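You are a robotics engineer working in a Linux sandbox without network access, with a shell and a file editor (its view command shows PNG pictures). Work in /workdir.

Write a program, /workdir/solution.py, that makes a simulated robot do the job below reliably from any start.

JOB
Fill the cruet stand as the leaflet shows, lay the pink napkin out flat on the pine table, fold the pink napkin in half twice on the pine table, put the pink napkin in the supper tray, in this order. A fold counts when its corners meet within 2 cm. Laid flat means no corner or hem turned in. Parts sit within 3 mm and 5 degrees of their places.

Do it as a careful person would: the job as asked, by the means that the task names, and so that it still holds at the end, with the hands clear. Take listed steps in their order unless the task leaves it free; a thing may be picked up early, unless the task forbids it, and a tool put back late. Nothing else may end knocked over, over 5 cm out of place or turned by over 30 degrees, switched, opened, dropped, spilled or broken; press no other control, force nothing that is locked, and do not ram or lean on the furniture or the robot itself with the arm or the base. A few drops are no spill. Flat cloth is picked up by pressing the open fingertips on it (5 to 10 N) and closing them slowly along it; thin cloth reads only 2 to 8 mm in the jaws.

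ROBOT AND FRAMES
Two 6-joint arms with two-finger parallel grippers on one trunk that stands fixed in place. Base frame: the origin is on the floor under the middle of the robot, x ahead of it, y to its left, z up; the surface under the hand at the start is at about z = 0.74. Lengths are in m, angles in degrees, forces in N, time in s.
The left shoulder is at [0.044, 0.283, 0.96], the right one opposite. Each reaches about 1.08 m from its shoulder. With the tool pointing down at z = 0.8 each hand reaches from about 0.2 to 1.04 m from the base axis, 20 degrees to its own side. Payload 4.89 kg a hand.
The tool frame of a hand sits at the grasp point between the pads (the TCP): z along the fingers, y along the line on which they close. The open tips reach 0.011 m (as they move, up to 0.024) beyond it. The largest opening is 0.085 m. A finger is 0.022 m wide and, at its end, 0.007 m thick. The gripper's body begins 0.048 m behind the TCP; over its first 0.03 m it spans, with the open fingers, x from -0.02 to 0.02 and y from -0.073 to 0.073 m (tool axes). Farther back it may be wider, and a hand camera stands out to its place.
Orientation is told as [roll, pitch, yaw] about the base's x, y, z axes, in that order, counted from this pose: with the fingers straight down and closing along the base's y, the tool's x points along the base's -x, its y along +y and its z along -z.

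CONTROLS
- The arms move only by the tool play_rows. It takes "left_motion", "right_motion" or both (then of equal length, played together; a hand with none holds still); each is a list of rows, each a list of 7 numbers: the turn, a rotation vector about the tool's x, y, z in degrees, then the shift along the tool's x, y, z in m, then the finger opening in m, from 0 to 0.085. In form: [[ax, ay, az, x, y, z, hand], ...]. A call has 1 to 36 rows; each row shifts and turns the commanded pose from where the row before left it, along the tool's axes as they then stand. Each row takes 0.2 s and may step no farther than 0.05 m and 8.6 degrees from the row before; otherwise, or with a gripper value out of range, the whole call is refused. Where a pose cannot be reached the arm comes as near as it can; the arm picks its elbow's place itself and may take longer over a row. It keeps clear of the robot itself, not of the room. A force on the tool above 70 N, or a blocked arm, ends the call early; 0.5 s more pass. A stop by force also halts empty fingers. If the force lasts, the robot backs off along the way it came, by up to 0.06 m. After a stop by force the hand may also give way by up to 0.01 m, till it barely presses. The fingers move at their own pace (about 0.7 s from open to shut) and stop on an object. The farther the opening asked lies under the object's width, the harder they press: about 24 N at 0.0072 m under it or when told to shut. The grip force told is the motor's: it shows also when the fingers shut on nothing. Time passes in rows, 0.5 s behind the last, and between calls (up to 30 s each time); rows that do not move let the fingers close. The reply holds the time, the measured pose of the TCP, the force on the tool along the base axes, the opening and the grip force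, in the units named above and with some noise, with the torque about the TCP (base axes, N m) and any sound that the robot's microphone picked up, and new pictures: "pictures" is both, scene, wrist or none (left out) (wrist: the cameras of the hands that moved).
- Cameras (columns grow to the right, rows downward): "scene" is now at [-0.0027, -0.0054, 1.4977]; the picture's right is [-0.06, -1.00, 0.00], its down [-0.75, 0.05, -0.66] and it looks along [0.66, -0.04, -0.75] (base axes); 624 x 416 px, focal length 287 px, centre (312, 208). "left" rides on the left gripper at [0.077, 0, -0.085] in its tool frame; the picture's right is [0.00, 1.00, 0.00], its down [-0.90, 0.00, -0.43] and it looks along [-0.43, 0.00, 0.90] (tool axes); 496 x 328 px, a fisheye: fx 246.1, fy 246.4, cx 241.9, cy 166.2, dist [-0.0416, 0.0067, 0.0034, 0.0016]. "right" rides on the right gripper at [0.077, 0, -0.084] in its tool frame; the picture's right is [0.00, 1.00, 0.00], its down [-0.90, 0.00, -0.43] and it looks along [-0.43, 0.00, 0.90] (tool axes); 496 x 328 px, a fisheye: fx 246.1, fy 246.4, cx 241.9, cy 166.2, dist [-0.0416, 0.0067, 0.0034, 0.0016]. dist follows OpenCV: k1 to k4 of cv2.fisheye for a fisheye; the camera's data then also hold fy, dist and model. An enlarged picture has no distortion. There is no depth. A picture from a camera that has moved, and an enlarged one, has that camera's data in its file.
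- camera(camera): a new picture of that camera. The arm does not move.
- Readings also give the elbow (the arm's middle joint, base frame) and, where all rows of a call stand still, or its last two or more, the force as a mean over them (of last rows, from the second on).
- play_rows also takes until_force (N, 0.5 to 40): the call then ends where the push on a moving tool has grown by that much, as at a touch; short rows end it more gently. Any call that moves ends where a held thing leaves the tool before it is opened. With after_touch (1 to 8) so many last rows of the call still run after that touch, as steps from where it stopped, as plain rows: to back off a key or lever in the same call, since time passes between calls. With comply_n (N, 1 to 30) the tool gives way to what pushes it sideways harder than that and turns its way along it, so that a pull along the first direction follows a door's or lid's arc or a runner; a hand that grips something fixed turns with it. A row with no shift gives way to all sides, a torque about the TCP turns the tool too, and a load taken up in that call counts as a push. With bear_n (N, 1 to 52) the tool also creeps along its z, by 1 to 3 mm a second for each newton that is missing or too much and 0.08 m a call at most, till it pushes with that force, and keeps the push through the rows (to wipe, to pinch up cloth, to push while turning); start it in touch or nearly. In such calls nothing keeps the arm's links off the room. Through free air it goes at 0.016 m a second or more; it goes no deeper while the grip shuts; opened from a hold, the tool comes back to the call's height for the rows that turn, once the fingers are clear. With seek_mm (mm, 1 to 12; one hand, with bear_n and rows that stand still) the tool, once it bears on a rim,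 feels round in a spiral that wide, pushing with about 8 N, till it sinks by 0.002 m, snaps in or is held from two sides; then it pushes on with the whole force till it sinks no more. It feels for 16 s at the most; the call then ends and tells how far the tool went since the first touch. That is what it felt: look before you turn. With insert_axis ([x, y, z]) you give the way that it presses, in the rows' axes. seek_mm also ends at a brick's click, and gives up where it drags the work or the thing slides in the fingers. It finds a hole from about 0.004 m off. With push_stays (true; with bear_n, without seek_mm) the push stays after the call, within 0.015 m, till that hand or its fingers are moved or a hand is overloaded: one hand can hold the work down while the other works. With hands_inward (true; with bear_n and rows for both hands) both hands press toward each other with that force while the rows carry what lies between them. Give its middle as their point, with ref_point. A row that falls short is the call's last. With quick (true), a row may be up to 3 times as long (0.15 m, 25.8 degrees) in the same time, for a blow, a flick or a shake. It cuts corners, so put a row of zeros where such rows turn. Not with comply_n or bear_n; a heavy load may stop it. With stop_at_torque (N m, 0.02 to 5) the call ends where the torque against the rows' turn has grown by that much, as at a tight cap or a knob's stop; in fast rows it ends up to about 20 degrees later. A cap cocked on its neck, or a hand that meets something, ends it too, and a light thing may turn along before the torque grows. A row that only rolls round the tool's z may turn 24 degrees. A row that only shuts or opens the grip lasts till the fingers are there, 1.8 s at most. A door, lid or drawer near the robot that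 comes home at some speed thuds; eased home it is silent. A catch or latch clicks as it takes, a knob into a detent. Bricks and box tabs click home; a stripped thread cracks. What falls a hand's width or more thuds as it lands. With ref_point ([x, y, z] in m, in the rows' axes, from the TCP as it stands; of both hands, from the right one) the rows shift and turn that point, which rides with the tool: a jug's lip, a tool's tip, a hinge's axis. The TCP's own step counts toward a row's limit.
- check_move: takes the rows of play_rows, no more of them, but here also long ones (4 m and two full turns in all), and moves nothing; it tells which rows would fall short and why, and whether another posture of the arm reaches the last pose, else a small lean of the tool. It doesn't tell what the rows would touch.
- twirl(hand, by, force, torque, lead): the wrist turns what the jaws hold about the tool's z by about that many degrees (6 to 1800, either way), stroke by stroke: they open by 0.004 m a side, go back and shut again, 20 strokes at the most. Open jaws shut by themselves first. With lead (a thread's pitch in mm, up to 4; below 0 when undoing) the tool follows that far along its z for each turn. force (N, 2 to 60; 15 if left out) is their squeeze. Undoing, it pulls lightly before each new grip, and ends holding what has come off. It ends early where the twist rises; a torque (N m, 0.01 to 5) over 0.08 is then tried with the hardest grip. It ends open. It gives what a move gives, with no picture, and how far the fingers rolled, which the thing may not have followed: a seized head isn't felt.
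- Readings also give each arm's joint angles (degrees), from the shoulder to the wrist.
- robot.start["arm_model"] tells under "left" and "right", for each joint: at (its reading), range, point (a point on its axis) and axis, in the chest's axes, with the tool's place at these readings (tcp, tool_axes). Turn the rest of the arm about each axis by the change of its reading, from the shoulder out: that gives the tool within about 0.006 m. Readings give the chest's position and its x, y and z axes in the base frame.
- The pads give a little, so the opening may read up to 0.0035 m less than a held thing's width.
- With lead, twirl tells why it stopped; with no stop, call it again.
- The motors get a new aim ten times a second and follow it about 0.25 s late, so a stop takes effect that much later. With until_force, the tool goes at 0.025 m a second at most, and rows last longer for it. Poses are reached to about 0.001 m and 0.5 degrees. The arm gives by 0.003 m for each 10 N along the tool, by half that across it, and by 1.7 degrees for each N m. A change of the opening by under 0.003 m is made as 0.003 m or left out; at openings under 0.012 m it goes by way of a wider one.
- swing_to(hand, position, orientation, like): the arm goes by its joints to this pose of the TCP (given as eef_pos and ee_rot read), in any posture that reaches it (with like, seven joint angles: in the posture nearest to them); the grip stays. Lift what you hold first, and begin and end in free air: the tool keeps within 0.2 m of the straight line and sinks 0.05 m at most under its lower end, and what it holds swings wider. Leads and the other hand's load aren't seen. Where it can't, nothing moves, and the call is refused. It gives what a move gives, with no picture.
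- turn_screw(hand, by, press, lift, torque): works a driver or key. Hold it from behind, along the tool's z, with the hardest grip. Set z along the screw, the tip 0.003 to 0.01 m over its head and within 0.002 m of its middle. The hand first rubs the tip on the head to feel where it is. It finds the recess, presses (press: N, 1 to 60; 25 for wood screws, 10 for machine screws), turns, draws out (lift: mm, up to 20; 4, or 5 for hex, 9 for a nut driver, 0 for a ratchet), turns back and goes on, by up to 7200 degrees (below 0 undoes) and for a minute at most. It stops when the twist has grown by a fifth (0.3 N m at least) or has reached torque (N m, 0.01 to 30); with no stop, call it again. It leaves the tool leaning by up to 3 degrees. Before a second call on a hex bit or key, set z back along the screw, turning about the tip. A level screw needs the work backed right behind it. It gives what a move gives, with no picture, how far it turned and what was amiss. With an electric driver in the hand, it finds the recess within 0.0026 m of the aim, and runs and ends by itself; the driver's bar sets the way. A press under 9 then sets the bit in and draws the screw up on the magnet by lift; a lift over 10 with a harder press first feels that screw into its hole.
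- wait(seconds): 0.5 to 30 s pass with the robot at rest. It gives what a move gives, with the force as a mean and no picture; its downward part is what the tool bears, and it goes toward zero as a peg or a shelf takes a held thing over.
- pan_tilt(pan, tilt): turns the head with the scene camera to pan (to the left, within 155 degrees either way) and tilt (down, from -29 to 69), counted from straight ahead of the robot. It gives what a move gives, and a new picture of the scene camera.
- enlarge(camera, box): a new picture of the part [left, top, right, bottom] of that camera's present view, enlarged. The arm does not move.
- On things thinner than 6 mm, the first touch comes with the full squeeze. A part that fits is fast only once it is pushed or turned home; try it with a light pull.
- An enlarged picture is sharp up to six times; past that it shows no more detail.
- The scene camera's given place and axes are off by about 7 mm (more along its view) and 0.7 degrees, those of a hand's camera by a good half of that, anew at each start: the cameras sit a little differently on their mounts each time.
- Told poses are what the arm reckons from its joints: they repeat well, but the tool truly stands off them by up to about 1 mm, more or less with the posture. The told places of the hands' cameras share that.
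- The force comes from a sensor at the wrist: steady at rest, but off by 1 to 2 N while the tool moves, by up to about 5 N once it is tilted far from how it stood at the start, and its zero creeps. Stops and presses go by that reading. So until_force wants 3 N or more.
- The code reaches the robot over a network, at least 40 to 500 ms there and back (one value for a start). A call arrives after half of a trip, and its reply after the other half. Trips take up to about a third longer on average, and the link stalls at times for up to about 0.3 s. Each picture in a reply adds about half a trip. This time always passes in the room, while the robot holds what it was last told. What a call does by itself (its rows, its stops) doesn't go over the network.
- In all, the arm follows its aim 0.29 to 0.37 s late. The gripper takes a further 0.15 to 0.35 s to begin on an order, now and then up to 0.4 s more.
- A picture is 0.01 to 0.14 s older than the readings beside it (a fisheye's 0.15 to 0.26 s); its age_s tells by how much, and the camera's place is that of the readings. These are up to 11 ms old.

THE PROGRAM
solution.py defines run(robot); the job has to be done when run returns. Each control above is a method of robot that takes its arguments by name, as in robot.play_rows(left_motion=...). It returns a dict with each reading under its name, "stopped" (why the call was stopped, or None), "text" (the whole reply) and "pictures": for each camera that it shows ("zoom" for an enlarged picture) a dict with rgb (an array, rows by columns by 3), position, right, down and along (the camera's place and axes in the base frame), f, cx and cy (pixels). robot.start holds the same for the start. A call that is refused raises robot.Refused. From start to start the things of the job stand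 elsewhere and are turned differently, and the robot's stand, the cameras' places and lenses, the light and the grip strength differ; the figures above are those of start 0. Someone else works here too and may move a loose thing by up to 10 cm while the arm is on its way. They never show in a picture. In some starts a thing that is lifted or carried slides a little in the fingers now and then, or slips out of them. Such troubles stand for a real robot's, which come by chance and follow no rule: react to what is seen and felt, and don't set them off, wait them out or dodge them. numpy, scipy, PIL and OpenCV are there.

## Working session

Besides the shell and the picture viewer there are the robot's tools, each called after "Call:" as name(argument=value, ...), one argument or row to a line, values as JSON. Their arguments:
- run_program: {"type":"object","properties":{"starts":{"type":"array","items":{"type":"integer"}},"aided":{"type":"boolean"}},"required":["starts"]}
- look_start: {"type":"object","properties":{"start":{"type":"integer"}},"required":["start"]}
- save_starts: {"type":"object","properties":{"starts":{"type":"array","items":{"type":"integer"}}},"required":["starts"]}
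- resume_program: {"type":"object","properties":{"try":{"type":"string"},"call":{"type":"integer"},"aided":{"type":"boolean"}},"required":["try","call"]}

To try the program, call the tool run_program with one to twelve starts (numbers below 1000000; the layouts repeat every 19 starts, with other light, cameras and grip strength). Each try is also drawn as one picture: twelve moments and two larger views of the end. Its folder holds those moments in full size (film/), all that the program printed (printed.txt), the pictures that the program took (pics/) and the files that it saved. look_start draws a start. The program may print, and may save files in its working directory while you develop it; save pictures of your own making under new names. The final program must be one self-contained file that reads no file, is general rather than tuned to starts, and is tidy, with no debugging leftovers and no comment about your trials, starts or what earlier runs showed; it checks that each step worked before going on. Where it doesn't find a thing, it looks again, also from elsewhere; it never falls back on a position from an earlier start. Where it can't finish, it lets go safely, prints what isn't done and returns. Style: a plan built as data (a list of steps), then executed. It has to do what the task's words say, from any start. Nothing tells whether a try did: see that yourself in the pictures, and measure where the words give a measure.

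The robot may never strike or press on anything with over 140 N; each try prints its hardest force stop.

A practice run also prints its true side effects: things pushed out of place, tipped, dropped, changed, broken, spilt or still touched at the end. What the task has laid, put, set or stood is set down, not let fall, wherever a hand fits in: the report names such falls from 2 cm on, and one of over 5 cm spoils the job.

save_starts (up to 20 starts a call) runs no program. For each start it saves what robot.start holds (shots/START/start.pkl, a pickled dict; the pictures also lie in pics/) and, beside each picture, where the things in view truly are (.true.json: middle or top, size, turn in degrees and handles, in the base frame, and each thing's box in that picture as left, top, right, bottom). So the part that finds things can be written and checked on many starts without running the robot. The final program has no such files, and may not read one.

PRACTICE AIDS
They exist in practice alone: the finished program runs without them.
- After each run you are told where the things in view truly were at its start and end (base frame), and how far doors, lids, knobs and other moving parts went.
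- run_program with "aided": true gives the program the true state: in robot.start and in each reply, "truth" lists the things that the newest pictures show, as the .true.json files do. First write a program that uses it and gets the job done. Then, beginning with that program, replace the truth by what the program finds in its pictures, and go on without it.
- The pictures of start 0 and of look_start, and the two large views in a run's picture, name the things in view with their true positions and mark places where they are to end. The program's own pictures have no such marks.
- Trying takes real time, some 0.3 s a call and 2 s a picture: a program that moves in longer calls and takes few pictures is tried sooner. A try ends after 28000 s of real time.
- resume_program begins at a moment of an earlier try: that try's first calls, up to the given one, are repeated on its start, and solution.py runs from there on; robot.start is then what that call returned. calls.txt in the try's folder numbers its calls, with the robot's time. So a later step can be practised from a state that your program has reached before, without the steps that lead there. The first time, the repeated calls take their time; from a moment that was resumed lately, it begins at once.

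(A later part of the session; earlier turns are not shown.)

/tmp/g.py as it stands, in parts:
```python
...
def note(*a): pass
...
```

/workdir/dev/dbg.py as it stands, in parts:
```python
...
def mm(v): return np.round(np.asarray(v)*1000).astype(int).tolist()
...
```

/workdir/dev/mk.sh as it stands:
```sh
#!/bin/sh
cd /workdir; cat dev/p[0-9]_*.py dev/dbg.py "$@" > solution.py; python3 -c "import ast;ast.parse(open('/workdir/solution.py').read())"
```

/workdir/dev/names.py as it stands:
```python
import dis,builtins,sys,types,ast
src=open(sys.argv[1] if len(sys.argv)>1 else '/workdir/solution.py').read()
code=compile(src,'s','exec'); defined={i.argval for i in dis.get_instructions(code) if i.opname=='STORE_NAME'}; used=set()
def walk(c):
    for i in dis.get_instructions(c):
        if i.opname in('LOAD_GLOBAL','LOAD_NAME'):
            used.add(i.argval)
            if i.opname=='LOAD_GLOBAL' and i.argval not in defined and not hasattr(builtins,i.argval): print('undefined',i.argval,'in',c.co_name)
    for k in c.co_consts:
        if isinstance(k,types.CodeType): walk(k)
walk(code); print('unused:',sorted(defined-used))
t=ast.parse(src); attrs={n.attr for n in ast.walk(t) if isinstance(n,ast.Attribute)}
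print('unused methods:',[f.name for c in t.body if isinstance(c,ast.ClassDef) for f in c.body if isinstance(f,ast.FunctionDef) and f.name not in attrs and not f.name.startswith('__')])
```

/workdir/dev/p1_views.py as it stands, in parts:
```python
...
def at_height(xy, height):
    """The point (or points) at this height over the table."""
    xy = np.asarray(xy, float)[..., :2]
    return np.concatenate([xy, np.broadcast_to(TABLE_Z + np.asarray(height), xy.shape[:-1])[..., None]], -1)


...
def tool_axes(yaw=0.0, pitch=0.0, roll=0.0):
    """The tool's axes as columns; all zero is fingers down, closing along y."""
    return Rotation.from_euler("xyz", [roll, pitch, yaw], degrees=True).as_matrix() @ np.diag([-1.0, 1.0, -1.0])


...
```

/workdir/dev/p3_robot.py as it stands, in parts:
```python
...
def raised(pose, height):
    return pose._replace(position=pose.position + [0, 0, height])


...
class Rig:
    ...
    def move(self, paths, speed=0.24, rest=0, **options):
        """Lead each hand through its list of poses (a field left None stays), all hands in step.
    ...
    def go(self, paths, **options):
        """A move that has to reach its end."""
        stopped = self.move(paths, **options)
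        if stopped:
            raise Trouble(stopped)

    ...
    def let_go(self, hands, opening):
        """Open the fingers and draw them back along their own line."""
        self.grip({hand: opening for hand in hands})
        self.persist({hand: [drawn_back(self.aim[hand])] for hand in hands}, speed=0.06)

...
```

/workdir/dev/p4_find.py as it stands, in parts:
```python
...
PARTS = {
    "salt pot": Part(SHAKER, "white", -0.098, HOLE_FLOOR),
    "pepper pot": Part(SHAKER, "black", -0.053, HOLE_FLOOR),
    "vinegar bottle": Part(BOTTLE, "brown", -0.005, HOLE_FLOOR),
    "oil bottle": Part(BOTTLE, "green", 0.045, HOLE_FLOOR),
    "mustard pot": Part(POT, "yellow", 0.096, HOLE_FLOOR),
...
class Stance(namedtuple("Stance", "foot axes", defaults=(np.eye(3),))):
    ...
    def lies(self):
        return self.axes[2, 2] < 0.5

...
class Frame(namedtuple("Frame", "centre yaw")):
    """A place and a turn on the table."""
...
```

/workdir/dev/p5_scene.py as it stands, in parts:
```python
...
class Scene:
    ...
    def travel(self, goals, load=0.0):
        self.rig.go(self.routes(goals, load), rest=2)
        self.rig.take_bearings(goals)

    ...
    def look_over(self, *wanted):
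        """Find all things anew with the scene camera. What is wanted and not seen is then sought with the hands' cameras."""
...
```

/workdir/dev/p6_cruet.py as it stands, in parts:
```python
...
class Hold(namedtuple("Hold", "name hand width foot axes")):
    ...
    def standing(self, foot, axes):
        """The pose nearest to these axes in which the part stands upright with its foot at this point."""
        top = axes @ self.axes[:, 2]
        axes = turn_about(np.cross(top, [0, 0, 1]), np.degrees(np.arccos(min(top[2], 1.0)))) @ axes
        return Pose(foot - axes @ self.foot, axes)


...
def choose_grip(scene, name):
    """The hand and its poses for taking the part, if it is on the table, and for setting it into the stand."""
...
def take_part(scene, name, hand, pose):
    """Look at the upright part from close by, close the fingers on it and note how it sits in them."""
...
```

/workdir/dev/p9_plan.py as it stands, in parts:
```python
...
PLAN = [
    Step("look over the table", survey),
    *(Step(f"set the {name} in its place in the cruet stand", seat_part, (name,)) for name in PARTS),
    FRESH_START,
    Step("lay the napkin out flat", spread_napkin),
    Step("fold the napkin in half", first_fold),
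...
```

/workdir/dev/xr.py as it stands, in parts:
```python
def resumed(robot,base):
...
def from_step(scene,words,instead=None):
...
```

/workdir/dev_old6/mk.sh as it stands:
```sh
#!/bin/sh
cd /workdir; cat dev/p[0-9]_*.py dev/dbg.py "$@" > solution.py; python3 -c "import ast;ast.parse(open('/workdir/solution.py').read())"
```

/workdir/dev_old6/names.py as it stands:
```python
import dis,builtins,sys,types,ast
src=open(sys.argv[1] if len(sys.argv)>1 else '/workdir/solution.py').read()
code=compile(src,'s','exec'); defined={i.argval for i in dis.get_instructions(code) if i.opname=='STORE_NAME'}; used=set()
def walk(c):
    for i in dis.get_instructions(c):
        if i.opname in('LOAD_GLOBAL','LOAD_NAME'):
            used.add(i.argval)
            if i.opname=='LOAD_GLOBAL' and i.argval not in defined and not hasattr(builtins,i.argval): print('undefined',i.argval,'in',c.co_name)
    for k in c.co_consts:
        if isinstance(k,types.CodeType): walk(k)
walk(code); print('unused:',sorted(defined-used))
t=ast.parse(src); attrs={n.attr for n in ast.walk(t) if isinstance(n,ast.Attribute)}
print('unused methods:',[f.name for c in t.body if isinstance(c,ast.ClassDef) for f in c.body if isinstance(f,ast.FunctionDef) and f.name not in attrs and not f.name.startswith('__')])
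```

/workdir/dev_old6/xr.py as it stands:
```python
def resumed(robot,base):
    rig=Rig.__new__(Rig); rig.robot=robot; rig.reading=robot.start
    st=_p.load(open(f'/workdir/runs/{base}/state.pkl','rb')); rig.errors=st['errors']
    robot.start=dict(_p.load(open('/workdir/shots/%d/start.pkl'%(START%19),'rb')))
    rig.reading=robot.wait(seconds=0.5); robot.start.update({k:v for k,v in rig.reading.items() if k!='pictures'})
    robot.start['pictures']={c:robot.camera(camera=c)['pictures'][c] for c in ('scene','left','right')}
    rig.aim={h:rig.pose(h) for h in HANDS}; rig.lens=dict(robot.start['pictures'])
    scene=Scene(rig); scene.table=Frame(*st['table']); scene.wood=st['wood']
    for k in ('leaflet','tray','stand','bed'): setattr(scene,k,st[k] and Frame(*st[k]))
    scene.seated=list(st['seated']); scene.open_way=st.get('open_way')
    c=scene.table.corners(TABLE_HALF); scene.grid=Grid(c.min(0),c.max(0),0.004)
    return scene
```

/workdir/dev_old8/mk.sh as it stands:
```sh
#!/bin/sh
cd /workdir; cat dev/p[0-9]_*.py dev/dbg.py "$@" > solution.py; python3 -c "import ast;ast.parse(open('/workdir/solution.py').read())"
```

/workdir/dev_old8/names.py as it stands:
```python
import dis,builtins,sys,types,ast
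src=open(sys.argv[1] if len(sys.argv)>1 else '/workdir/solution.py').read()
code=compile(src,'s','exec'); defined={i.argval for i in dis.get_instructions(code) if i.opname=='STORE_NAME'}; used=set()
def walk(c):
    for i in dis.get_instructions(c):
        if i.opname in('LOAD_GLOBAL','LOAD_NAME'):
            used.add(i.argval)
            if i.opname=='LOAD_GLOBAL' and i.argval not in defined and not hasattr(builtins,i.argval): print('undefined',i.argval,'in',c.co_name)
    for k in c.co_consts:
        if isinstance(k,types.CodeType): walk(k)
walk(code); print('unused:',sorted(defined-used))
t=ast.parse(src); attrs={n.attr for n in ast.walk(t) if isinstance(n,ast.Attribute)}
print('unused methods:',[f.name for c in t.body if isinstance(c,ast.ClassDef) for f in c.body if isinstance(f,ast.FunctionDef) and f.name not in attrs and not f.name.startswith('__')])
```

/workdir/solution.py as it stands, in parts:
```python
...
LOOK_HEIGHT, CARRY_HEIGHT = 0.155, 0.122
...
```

View /workdir/tmp/m.png

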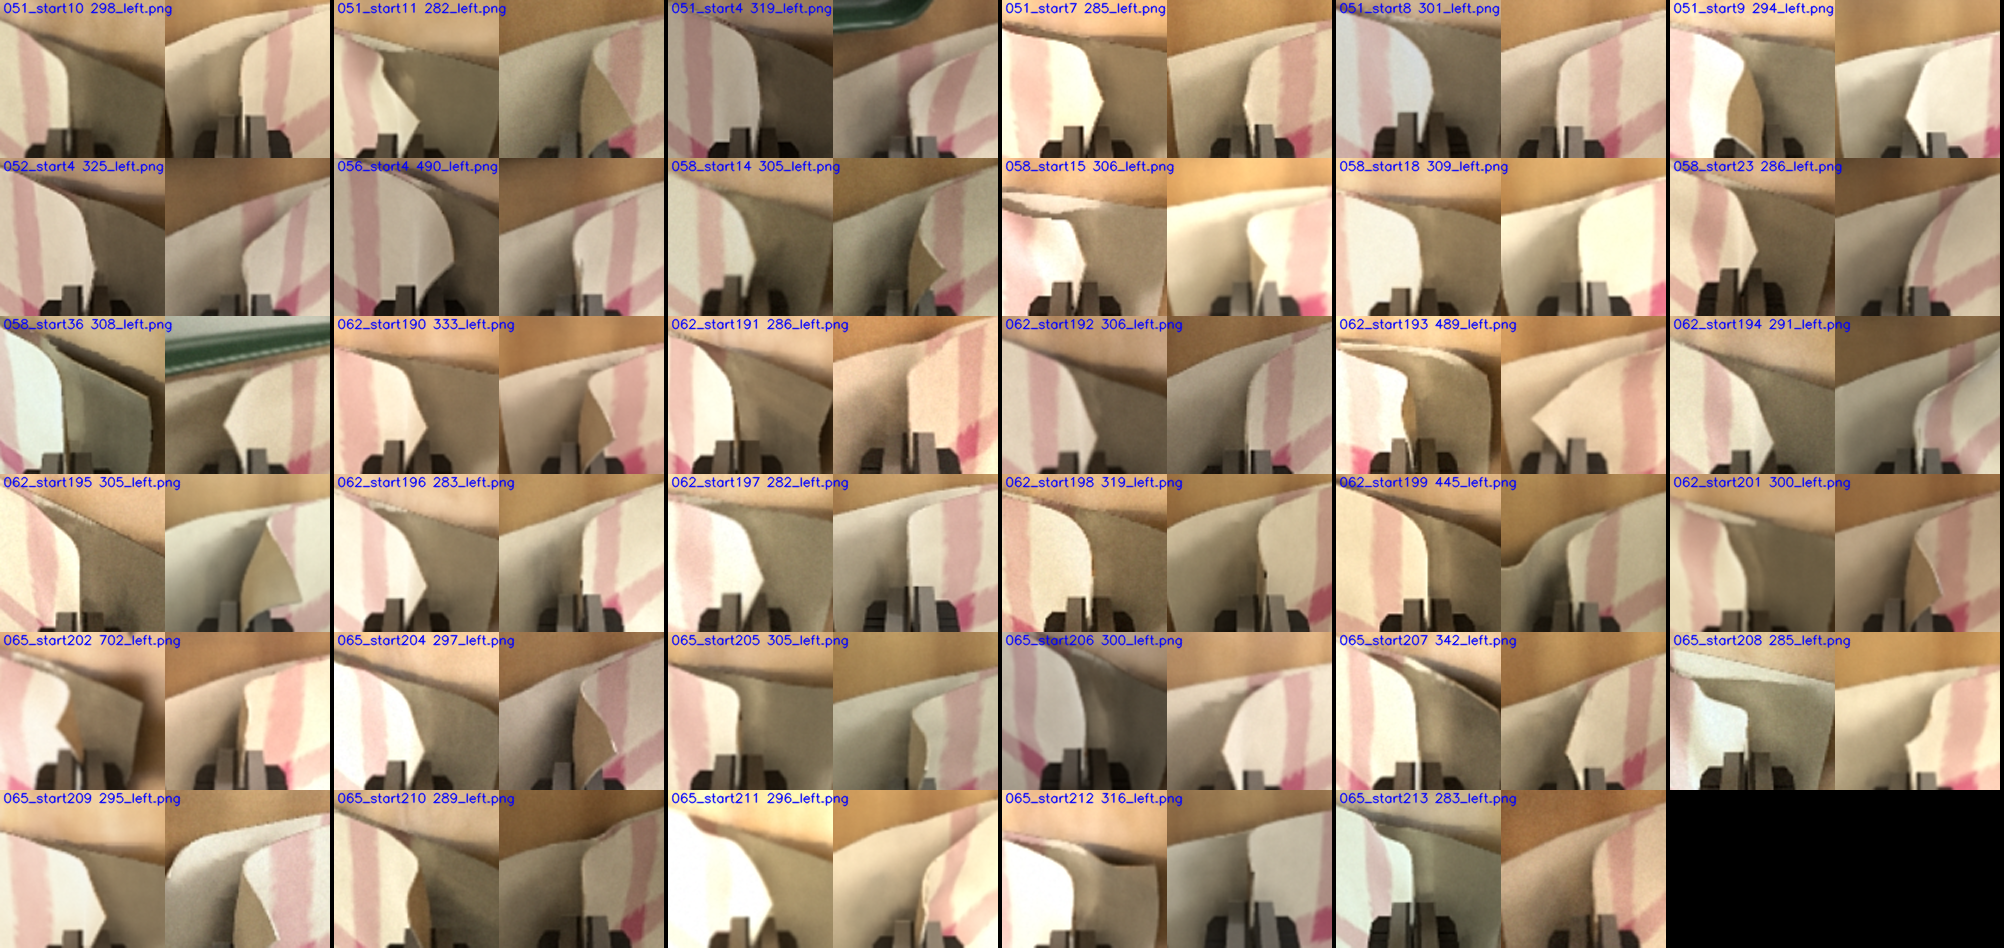

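```bash
cd /workdir && cat > dev/x18.py <<'E'
def _run(robot):
    scene=resumed(robot,'065_start203'); rig=scene.rig
    scene.look_over('stand','tray'); note(scene.loose)
    del PLAN[7:]; globals()['FRESH_START']=PLAN[-1]
    from_step(scene,'set the oil bottle in its place in the cruet stand')
    note(rig.reading['text'][-500:])
E
sh dev/mk.sh dev/xr.py dev/x18.py
```

```text
(no output)
```

Call:
resume_program(
  try="065_start203",
  call=107,
)

```text
start 203: the program ran to its end; ended at 368 s after 111 calls; force stops 0; side effects: none; picture: runs/067_start203/film.png
truly, at the start (base frame, m): cruet stand middle [0.74, 0.368, 0.779], turned 32.0 degrees; salt pot middle [0.658, 0.21, 0.773], turned -3.0 degrees; pepper pot middle [0.473, 0.244, 0.773], turned -36.0 degrees; vinegar bottle middle [0.572, 0.472, 0.789], turned -13.0 degrees; oil bottle middle [0.463, 0.382, 0.789], turned -51.0 degrees; mustard pot middle [0.466, 0.123, 0.761], turned 125.0 degrees; mustard lid middle [0.572, 0.126, 0.753], turned 80.0 degrees; pink napkin middle [0.629, -0.057, 0.759], its own corners [[0.625, 0.011, 0.746], [0.701, -0.057, 0.741], [0.617, -0.174, 0.741], [0.5, -0.049, 0.741]], 27% lying open; pine table top [0.75, -0.07, 0.74], turned -90.0 degrees; supper tray top [0.714, -0.387, 0.744], turned -94.0 degrees; supper tray middle [0.714, -0.387, 0.749], turned -94.0 degrees; cruet leaflet middle [0.904, 0.001, 0.873], turned -78.0 degrees
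truly, at the end (base frame, m): cruet stand middle [0.74, 0.368, 0.779], turned 32.0 degrees; salt pot middle [0.658, 0.314, 0.781], turned -7.0 degrees; pepper pot middle [0.698, 0.337, 0.781], turned 19.0 degrees; vinegar bottle middle [0.737, 0.362, 0.797], turned -63.0 degrees; oil bottle middle [0.779, 0.389, 0.797], turned 44.0 degrees; mustard pot middle [0.822, 0.415, 0.769], turned 125.0 degrees; mustard lid middle [0.823, 0.416, 0.796], turned 111.0 degrees; pink napkin middle [0.629, -0.057, 0.759], its own corners [[0.625, 0.011, 0.746], [0.701, -0.057, 0.741], [0.617, -0.174, 0.741], [0.5, -0.049, 0.741]], 27% lying open; pine table top [0.75, -0.07, 0.74], turned -90.0 degrees; supper tray top [0.714, -0.387, 0.744], turned -94.0 degrees
undone []
```

```bash
cd /workdir && cut -c1-260 runs/067_start203/log.txt
```

```text
[0 0s sim0] cwd /workdir/runs/067_start203
[7 220s sim184]   tray 0.9857 Frame(centre=array([ 0.715 , -0.3887]), yaw=-3.0) None
[7 221s sim184]   stand 0.4937 Frame(centre=array([0.739 , 0.3693]), yaw=31.5)
[7 221s sim184]   find mustard pot [(0.86, [467, 125], ''), (0.74, [447, 122], 'L'), (0.52, [563, 103], 'L'), (0.5, [555, 123], '')]
[7 221s sim184]   find mustard lid [(0.78, [573, 127], ''), (0.49, [489, 131], '')]
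[7 221s sim184]   find oil bottle [(0.69, [463, 405], 'L'), (0.37, [463, 421], '')]
[7 221s sim184] {'mustard pot': Stance(foot=array([0.467 , 0.1253, 0.74  ]), axes=array([[1., 0., 0.],
       [0., 1., 0.],
       [0., 0., 1.]])), 'mustard lid': Stance(foot=array([0.573 , 0.1273, 0.74  ]), axes=array([[1., 0., 0.],
       [0., 1., 0.],
       [0., 0., 1.]])), 'oil bottle': Stance(foot=array([0.463 , 0.4048, 0.758 ]), axes=array([[ 0., -1.,  0.],
       [ 0.,  0.,  1.],
       [-1.,  0.,  0.]]))}
[7 221s sim184] STEP look over the table
[7 221s sim184] STEP set the salt pot in its place in the cruet stand
[7 221s sim184] STEP set the pepper pot in its place in the cruet stand
[7 221s sim184] STEP set the vinegar bottle in its place in the cruet stand
[7 221s sim184] STEP set the oil bottle in its place in the cruet stand
[9 227s sim190]   find oil bottle [(0.72, [461, 404], 'L'), (0.56, [461, 423], '')]
[9 227s sim190] fallen Stance(foot=array([0.463 , 0.4048, 0.758 ]), axes=array([[ 0., -1.,  0.],
       [ 0.,  0.,  1.],
       [-1.,  0.,  0.]])) Stance(foot=array([0.461 , 0.4043, 0.758 ]), axes=array([[ 0., -1.,  0.],
       [ 0.,  0.,  1.],
       [-1.,  0.,  0.]]))
[9 227s sim190] fallen grip (0.004, 0.0, 0.0, -1, np.float64(0.07191015099709169)) ['left', Pose(position=array([0.461 , 0.4337, 0.7714]), axes=array([[ 0.,  1.,  0.],
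       [ 1., -0.,  0.],
       [ 0.,  0., -1.]]), opening=0.06), False]
[14 242s sim203] grip oil bottle 0.0351
[18 262s sim213]   stop stopped in row 1 (left hand): the force on the tool changed by as much as was asked; the commanded pose now lies on the row's line, as far along as the tool got []
[18 262s sim213] set on table Stance(foot=array([0.5099, 0.4192, 0.74  ]), axes=array([[ 0.    , -1.    , -0.0018],
       [ 1.    ,  0.    ,  0.0017],
       [-0.0017, -0.0018,  1.    ]]))
[23 273s sim221]   find oil bottle [(0.7, [559, 420], 'L'), (0.57, [541, 422], '')]
[23 273s sim221] fallen Stance(foot=array([0.559, 0.42 , 0.758]), axes=array([[-0., -0., -1.],
       [ 0., -1.,  0.],
       [-1.,  0.,  0.]])) Stance(foot=array([0.5595, 0.42  , 0.758 ]), axes=array([[-0., -0., -1.],
       [ 0., -1.,  0.],
       [-1.,  0.,  0.]]))
[23 273s sim221] fallen grip (0.004, 0.0, 0.0, 0, np.float64(0.07500000000000001)) ['left', Pose(position=array([0.5241, 0.42  , 0.7684]), axes=array([[-0.866,  0.   ,  0.5  ],
       [ 0.   ,  1.   , -0.   ],
       [-0.5  ,  0.   , -0.866]]), opening=0.06), True]
[28 289s sim234] grip oil bottle 0.0351
[32 310s sim246]   stop stopped in row 1 (left hand): the force on the tool changed by as much as was asked; the commanded pose now lies on the row's line, as far along as the tool got []
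[32 310s sim246] set on table Stance(foot=array([0.4804, 0.2097, 0.7404]), axes=array([[-1.    , -0.0065,  0.0052],
       [ 0.0065, -1.    ,  0.    ],
       [ 0.0052,  0.    ,  1.    ]]))
[40 324s sim256]   tray 0.9857 Frame(centre=array([ 0.715 , -0.3887]), yaw=-3.0) None
[40 325s sim256]   stand 0.4919 Frame(centre=array([0.739 , 0.3693]), yaw=31.5)
[40 325s sim256]   find mustard pot [(0.85, [467, 125], ''), (0.75, [449, 122], 'L'), (0.52, [563, 103], 'L'), (0.5, [555, 123], '')]
[40 325s sim256]   find mustard lid [(0.77, [573, 127], ''), (0.49, [489, 131], '')]
[40 325s sim256]   find oil bottle [(0.76, [481, 211], ''), (0.57, [459, 199], 'L')]
[42 331s sim262] look oil bottle [0.4803 0.2104 0.74  ] 0.9653
[47 337s sim270] grip oil bottle 0.0183
[48 339s sim270] held oil bottle [0.4807 0.2108 0.74  ] 0.9083 [0, 0, 0]
[51 346s sim275] hole oil bottle [0.7797 0.3901 0.748 ] 31.53 0.8041
[55 352s sim279] hole oil bottle [0.7796 0.3903 0.748 ] 31.35 0.7867
[58 359s sim285]   stop stopped in row 16 (left hand): the force on the tool changed by as much as was asked; the commanded pose now lies on the row's line, as far along as the tool got []
[58 359s sim285] down oil bottle [ 0.0004 -0.0004 -0.0001]
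[63 365s sim292] seated oil bottle [-0.0008 -0.0004  0.    ] 0.9722
[63 365s sim292] STEP set the mustard pot in its place in the cruet stand
[65 369s sim296] look mustard pot [0.4668 0.1241 0.74  ] 0.9167
[70 377s sim306] grip mustard pot 0.0398
[71 379s sim306] held mustard pot [0.4669 0.1247 0.74  ] 0.9867 [0, 1, 0]
[74 387s sim312] hole mustard pot [0.8233 0.4172 0.748 ] 31.33 0.8889
[78 393s sim316] hole mustard pot [0.8234 0.4173 0.748 ] 32.07 0.8163
[81 400s sim323]   stop stopped in row 16 (left hand): the force on the tool changed by as much as was asked; the commanded pose now lies on the row's line, as far along as the tool got []
[81 400s sim323] down mustard pot [-0.0003 -0.0008 -0.0002]
[86 407s sim329] seated mustard pot [-0.0007 -0.001   0.    ] 0.9359
[86 407s sim329] STEP set the mustard lid in its place in the cruet stand
[88 410s sim332] look mustard lid [0.5725 0.1264 0.74  ] 1
[93 419s sim342] grip mustard lid 0.0137
[94 420s sim342] held mustard lid [0.5722 0.1268 0.74  ] 0.9444 [0, 0, 0]
[97 429s sim347] hole mustard lid [0.8225 0.4164 0.748 ] 0.9667
[101 434s sim351] hole mustard lid [0.8223 0.4165 0.748 ] 0.8605
[104 442s sim357]   stop stopped in row 13 (left hand): the force on the tool changed by as much as was asked; the commanded pose now lies on the row's line, as far along as the tool got []
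[104 442s sim357] down mustard lid [-0.0002 -0.0003 -0.0005]
[109 449s sim362] seated mustard lid [-0.0009 -0.0009  0.    ] 0.9667
[109 449s sim362] PRINT undone []
[111 453s sim368] , 1.0987]
right_ee_rot: [0.1, -0.2, -0.2]
right_contact_force: [0.2, 0.4, -0.3]
right_mean force: [0.38, 0.11, -0.48]
right_moment: [-0.08, 0.03, 0.0]
right_gripper_width: 0.085
right_grip_force: 0.2
right_joint angles: [-41.5, -22.0, 0.0, 114.0, 92.1, 89.8, -41.2]
right_elbow: [-0.055, -0.3091, 1.3541]
left joints allow a turn about the tool's z of: [130.0, -210.0]
chest position: [0.0001, -0.0, 0.9598]
chest axes: [[1.0, 0.0, 0.0], [0.0, 1.0, 0.0], [0.0, 0.0, 1.0]]
head pan, tilt: [-7.5, 53.2]
[111 453s sim368] END
```

```bash
cd /workdir && cat > dev/x19.py <<'E'
def put_at(scene,name,xy,yaw):
    rig=scene.rig; hand,take,_=choose_grip(scene,name); take_part(scene,name,hand,take)
    hold=scene.hold; h=lambda z: hold.standing(at_height(xy,z),tool_axes(yaw))._replace(opening=0.0)
    rig.go({hand:[raised(rig.aim[hand],CARRY_HEIGHT)]},speed=0.15); scene.travel({hand:h(CARRY_HEIGHT)})
    rig.go({hand:[h(0.05)]},speed=0.12); rig.move({hand:[h(-0.005)]},until_force=4); scene.hold=None
    rig.let_go([hand],PARTS[name].shape.held+0.012); rig.move({hand:[raised(rig.aim[hand],CARRY_HEIGHT)]})
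def _run(robot):
    scene=resumed(robot,'065_start203'); rig=scene.rig
    scene.look_over('stand','tray')
    put_at(scene,'mustard pot',np.array([0.461+0.018+0.02+0.006,0.43]),0)
    rig.bound=Frame(rig.bound.centre-[0,0.05],rig.bound.yaw)
    scene.look_over('stand','tray'); note({k:(mm(v.foot),v.lies()) for k,v in scene.loose.items()})
    del PLAN[7:]; globals()['FRESH_START']=PLAN[-1]
    from_step(scene,'set the oil bottle in its place in the cruet stand')
E
sh dev/mk.sh dev/xr.py dev/x19.py
```

```text
(no output)
```

Call:
resume_program(
  try="065_start203",
  call=107,
)

```text
start 203: the program ran to its end; ended at 426 s after 147 calls; force stops 0; side effects: none; picture: runs/068_start203/film.png
truly, at the start (base frame, m): cruet stand middle [0.74, 0.368, 0.779], turned 32.0 degrees; salt pot middle [0.658, 0.21, 0.773], turned -3.0 degrees; pepper pot middle [0.473, 0.244, 0.773], turned -36.0 degrees; vinegar bottle middle [0.572, 0.472, 0.789], turned -13.0 degrees; oil bottle middle [0.463, 0.382, 0.789], turned -51.0 degrees; mustard pot middle [0.466, 0.123, 0.761], turned 125.0 degrees; mustard lid middle [0.572, 0.126, 0.753], turned 80.0 degrees; pink napkin middle [0.629, -0.057, 0.759], its own corners [[0.625, 0.011, 0.746], [0.701, -0.057, 0.741], [0.617, -0.174, 0.741], [0.5, -0.049, 0.741]], 27% lying open; pine table top [0.75, -0.07, 0.74], turned -90.0 degrees; supper tray top [0.714, -0.387, 0.744], turned -94.0 degrees; supper tray middle [0.714, -0.387, 0.749], turned -94.0 degrees; cruet leaflet middle [0.904, 0.001, 0.873], turned -78.0 degrees
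truly, at the end (base frame, m): cruet stand middle [0.74, 0.368, 0.779], turned 32.0 degrees; salt pot middle [0.658, 0.314, 0.781], turned -7.0 degrees; pepper pot middle [0.698, 0.337, 0.781], turned 19.0 degrees; vinegar bottle middle [0.737, 0.362, 0.797], turned -63.0 degrees; oil bottle middle [0.779, 0.389, 0.797], turned 45.0 degrees; mustard pot middle [0.824, 0.416, 0.769], turned 165.0 degrees; mustard lid middle [0.824, 0.416, 0.796], turned 100.0 degrees; pink napkin middle [0.629, -0.057, 0.759], its own corners [[0.625, 0.011, 0.746], [0.701, -0.057, 0.741], [0.617, -0.174, 0.741], [0.5, -0.049, 0.741]], 27% lying open; pine table top [0.75, -0.07, 0.74], turned -90.0 degrees; supper tray top [0.714, -0.387, 0.744], turned -94.0 degrees
undone []
```

```bash
cd /workdir && grep -v "^       \[\|tray 0\|stand 0" runs/068_start203/log.txt | cut -c1-230
```

```text
[0 0s sim0] cwd /workdir/runs/068_start203
[7 9s sim184]   find mustard pot [(0.86, [467, 125], ''), (0.75, [447, 122], 'L'), (0.52, [563, 103], 'L'), (0.5, [555, 123], '')]
[7 9s sim184]   find mustard lid [(0.77, [573, 127], ''), (0.5, [465, 123], '')]
[7 9s sim184]   find oil bottle [(0.69, [463, 405], 'L'), (0.37, [461, 417], '')]
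[9 15s sim191] look mustard pot [0.4666 0.1242 0.74  ] 0.9405
[14 27s sim201] grip mustard pot 0.0398
[15 28s sim201] held mustard pot [0.4669 0.1252 0.74  ] 0.9605 [0, 1, 0]
[19 44s sim211]   stop stopped in row 2 (left hand): the force on the tool changed by as much as was asked; the commanded pose now lies on the row's line, as far along as the tool got []
[27 55s sim218]   find mustard pot [(0.85, [507, 431], ''), (0.76, [494, 417], 'L'), (0.52, [563, 103], 'L'), (0.5, [555, 123], '')]
[27 55s sim218]   find mustard lid [(0.77, [573, 127], ''), (0.54, [529, 449], '')]
[27 55s sim218]   find oil bottle [(0.7, [463, 405], 'L'), (0.37, [463, 421], '')]
[27 55s sim218] {'mustard pot': ([507, 431, 740], np.False_), 'mustard lid': ([573, 127, 740], np.False_), 'oil bottle': ([463, 405, 758], np.True_)}
[27 55s sim218] STEP look over the table
[27 55s sim218] STEP set the salt pot in its place in the cruet stand
[27 55s sim218] STEP set the pepper pot in its place in the cruet stand
[27 55s sim218] STEP set the vinegar bottle in its place in the cruet stand
[27 55s sim218] STEP set the oil bottle in its place in the cruet stand
[29 60s sim223]   find oil bottle [(0.72, [461, 404], 'L'), (0.56, [461, 423], '')]
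[29 60s sim223] fallen Stance(foot=array([0.463 , 0.4048, 0.758 ]), axes=array([[ 0., -1.,  0.],
[29 60s sim223] fallen grip (0.004, 0.0, -0.010656264896575316, -4, np.float64(0.07500000000000001)) ['left', Pose(position=array([0.461 , 0.4277, 0.7684]), axes=array([[ 0.   ,  1.   ,  0.   ],
[31 64s sim226] look mustard pot [0.5052 0.4298 0.74  ] 0.8929
[36 77s sim236] grip mustard pot 0.0398
[37 78s sim236] held mustard pot [0.5055 0.431  0.74  ] 0.7108 [0, 1, 0]
[41 93s sim245]   stop stopped in row 1 (left hand): the force on the tool changed by as much as was asked; the commanded pose now lies on the row's line, as far along as the tool got []
[41 93s sim245] set on table Stance(foot=array([0.571 , 0.2704, 0.7398]), axes=array([[ 0.985 ,  0.1724, -0.0035],
[49 114s sim262] grip oil bottle 0.0351
[53 136s sim273]   stop stopped in row 1 (left hand): the force on the tool changed by as much as was asked; the commanded pose now lies on the row's line, as far along as the tool got []
[53 136s sim273] set on table Stance(foot=array([0.4802, 0.1494, 0.74  ]), axes=array([[-0.0035, -1.    ,  0.    ],
[58 148s sim282]   find oil bottle [(0.7, [531, 150], 'L'), (0.54, [511, 152], '')]
[58 148s sim282] fallen Stance(foot=array([0.529, 0.15 , 0.758]), axes=array([[-0., -0., -1.],
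[58 148s sim282] fallen grip (0.004, 0.0, 0.0, 0, np.float64(0.07500000000000001)) ['left', Pose(position=array([0.4961, 0.15  , 0.7684]), axes=array([[-0.866,  0.   ,  0.5  ],
[63 163s sim294] grip oil bottle 0.0355
[67 186s sim305]   stop stopped in row 1 (left hand): the force on the tool changed by as much as was asked; the commanded pose now lies on the row's line, as far along as the tool got []
[67 186s sim305] set on table Stance(foot=array([0.4796, 0.1496, 0.7394]), axes=array([[-1.    ,  0.0062,  0.0053],
[75 205s sim316]   find mustard pot [(0.88, [571, 271], ''), (0.77, [554, 262], 'L'), (0.53, [563, 103], 'L'), (0.5, [555, 123], '')]
[75 205s sim316]   find mustard lid [(0.77, [573, 127], ''), (0.52, [597, 283], '')]
[75 205s sim316]   find oil bottle [(0.77, [481, 151], ''), (0.56, [456, 141], 'L')]
[77 213s sim322] look oil bottle [0.4799 0.1516 0.74  ] 0.9792
[82 224s sim330] grip oil bottle 0.0183
[83 226s sim330] held oil bottle [0.4802 0.1519 0.74  ] 0.8909 [0, 0, 0]
[86 238s sim335] hole oil bottle [0.7798 0.3902 0.748 ] 31.59 0.8632
[90 247s sim339] hole oil bottle [0.7798 0.3904 0.748 ] 31.32 0.8108
[93 259s sim345]   stop stopped in row 13 (left hand): the force on the tool changed by as much as was asked; the commanded pose now lies on the row's line, as far along as the tool got []
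[93 259s sim345] down oil bottle [-0.0006 -0.001   0.0044]
[94 262s sim346]   stop stopped in row 4 (left hand): the force on the tool changed by as much as was asked; the commanded pose now lies on the row's line, as far along as the tool got []
[94 262s sim346] pushed oil bottle [-0.0001 -0.0011  0.0044]
[99 271s sim352] seated oil bottle [-0.0007 -0.0006  0.    ] 0.9722
[99 271s sim352] STEP set the mustard pot in its place in the cruet stand
[101 276s sim355] look mustard pot [0.57   0.2703 0.74  ] 0.9524
[106 289s sim365] grip mustard pot 0.0398
[107 290s sim365] held mustard pot [0.5708 0.2715 0.74  ] 1 [1, 1, 0]
[110 302s sim370] hole mustard pot [0.8226 0.4173 0.748 ] 31.55 0.8413
[114 311s sim374] hole mustard pot [0.8224 0.4175 0.748 ] 31.54 0.8286
[117 323s sim380]   stop stopped in row 16 (left hand): the force on the tool changed by as much as was asked; the commanded pose now lies on the row's line, as far along as the tool got []
[117 323s sim380] down mustard pot [0.0006 0.0001 0.0003]
[122 332s sim386] seated mustard pot [ 0.0007 -0.0007  0.    ] 0.9359
[122 332s sim386] STEP set the mustard lid in its place in the cruet stand
[124 337s sim390] look mustard lid [0.5726 0.1265 0.74  ] 0.9667
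[129 349s sim399] grip mustard lid 0.0137
[130 350s sim399] held mustard lid [0.5719 0.1269 0.74  ] 0.6 [-1, 0, 0]
[133 362s sim404] hole mustard lid [0.8231 0.4169 0.748 ] 0.9444
[137 370s sim408] hole mustard lid [0.8233 0.4167 0.748 ] 0.7778
[140 382s sim414]   stop stopped in row 13 (left hand): the force on the tool changed by as much as was asked; the commanded pose now lies on the row's line, as far along as the tool got []
[140 382s sim414] down mustard lid [ 0.0001  0.0002 -0.0006]
[145 392s sim420] seated mustard lid [ 0.0012 -0.0009  0.    ] 1
[145 392s sim420] PRINT undone []
[147 399s sim426] END
```

```bash
cd /workdir && python3 dev/final.py && python3 dev/names.py; wc -l solution.py; awk 'length>140' solution.py | wc -l; cp solution.py final_v3.py; grep -n "open(\|pickle\|import " solution.py | head -20
```

```text
2485 lines; longest 140
unused: ['__doc__', 'run']
unused methods: []
2485 solution.py
0
6:import itertools
7:from collections import Counter, namedtuple
9:import cv2
10:import numpy as np
11:from scipy import ndimage
12:from scipy.optimize import least_squares
13:from scipy.spatial.transform import Rotation
```

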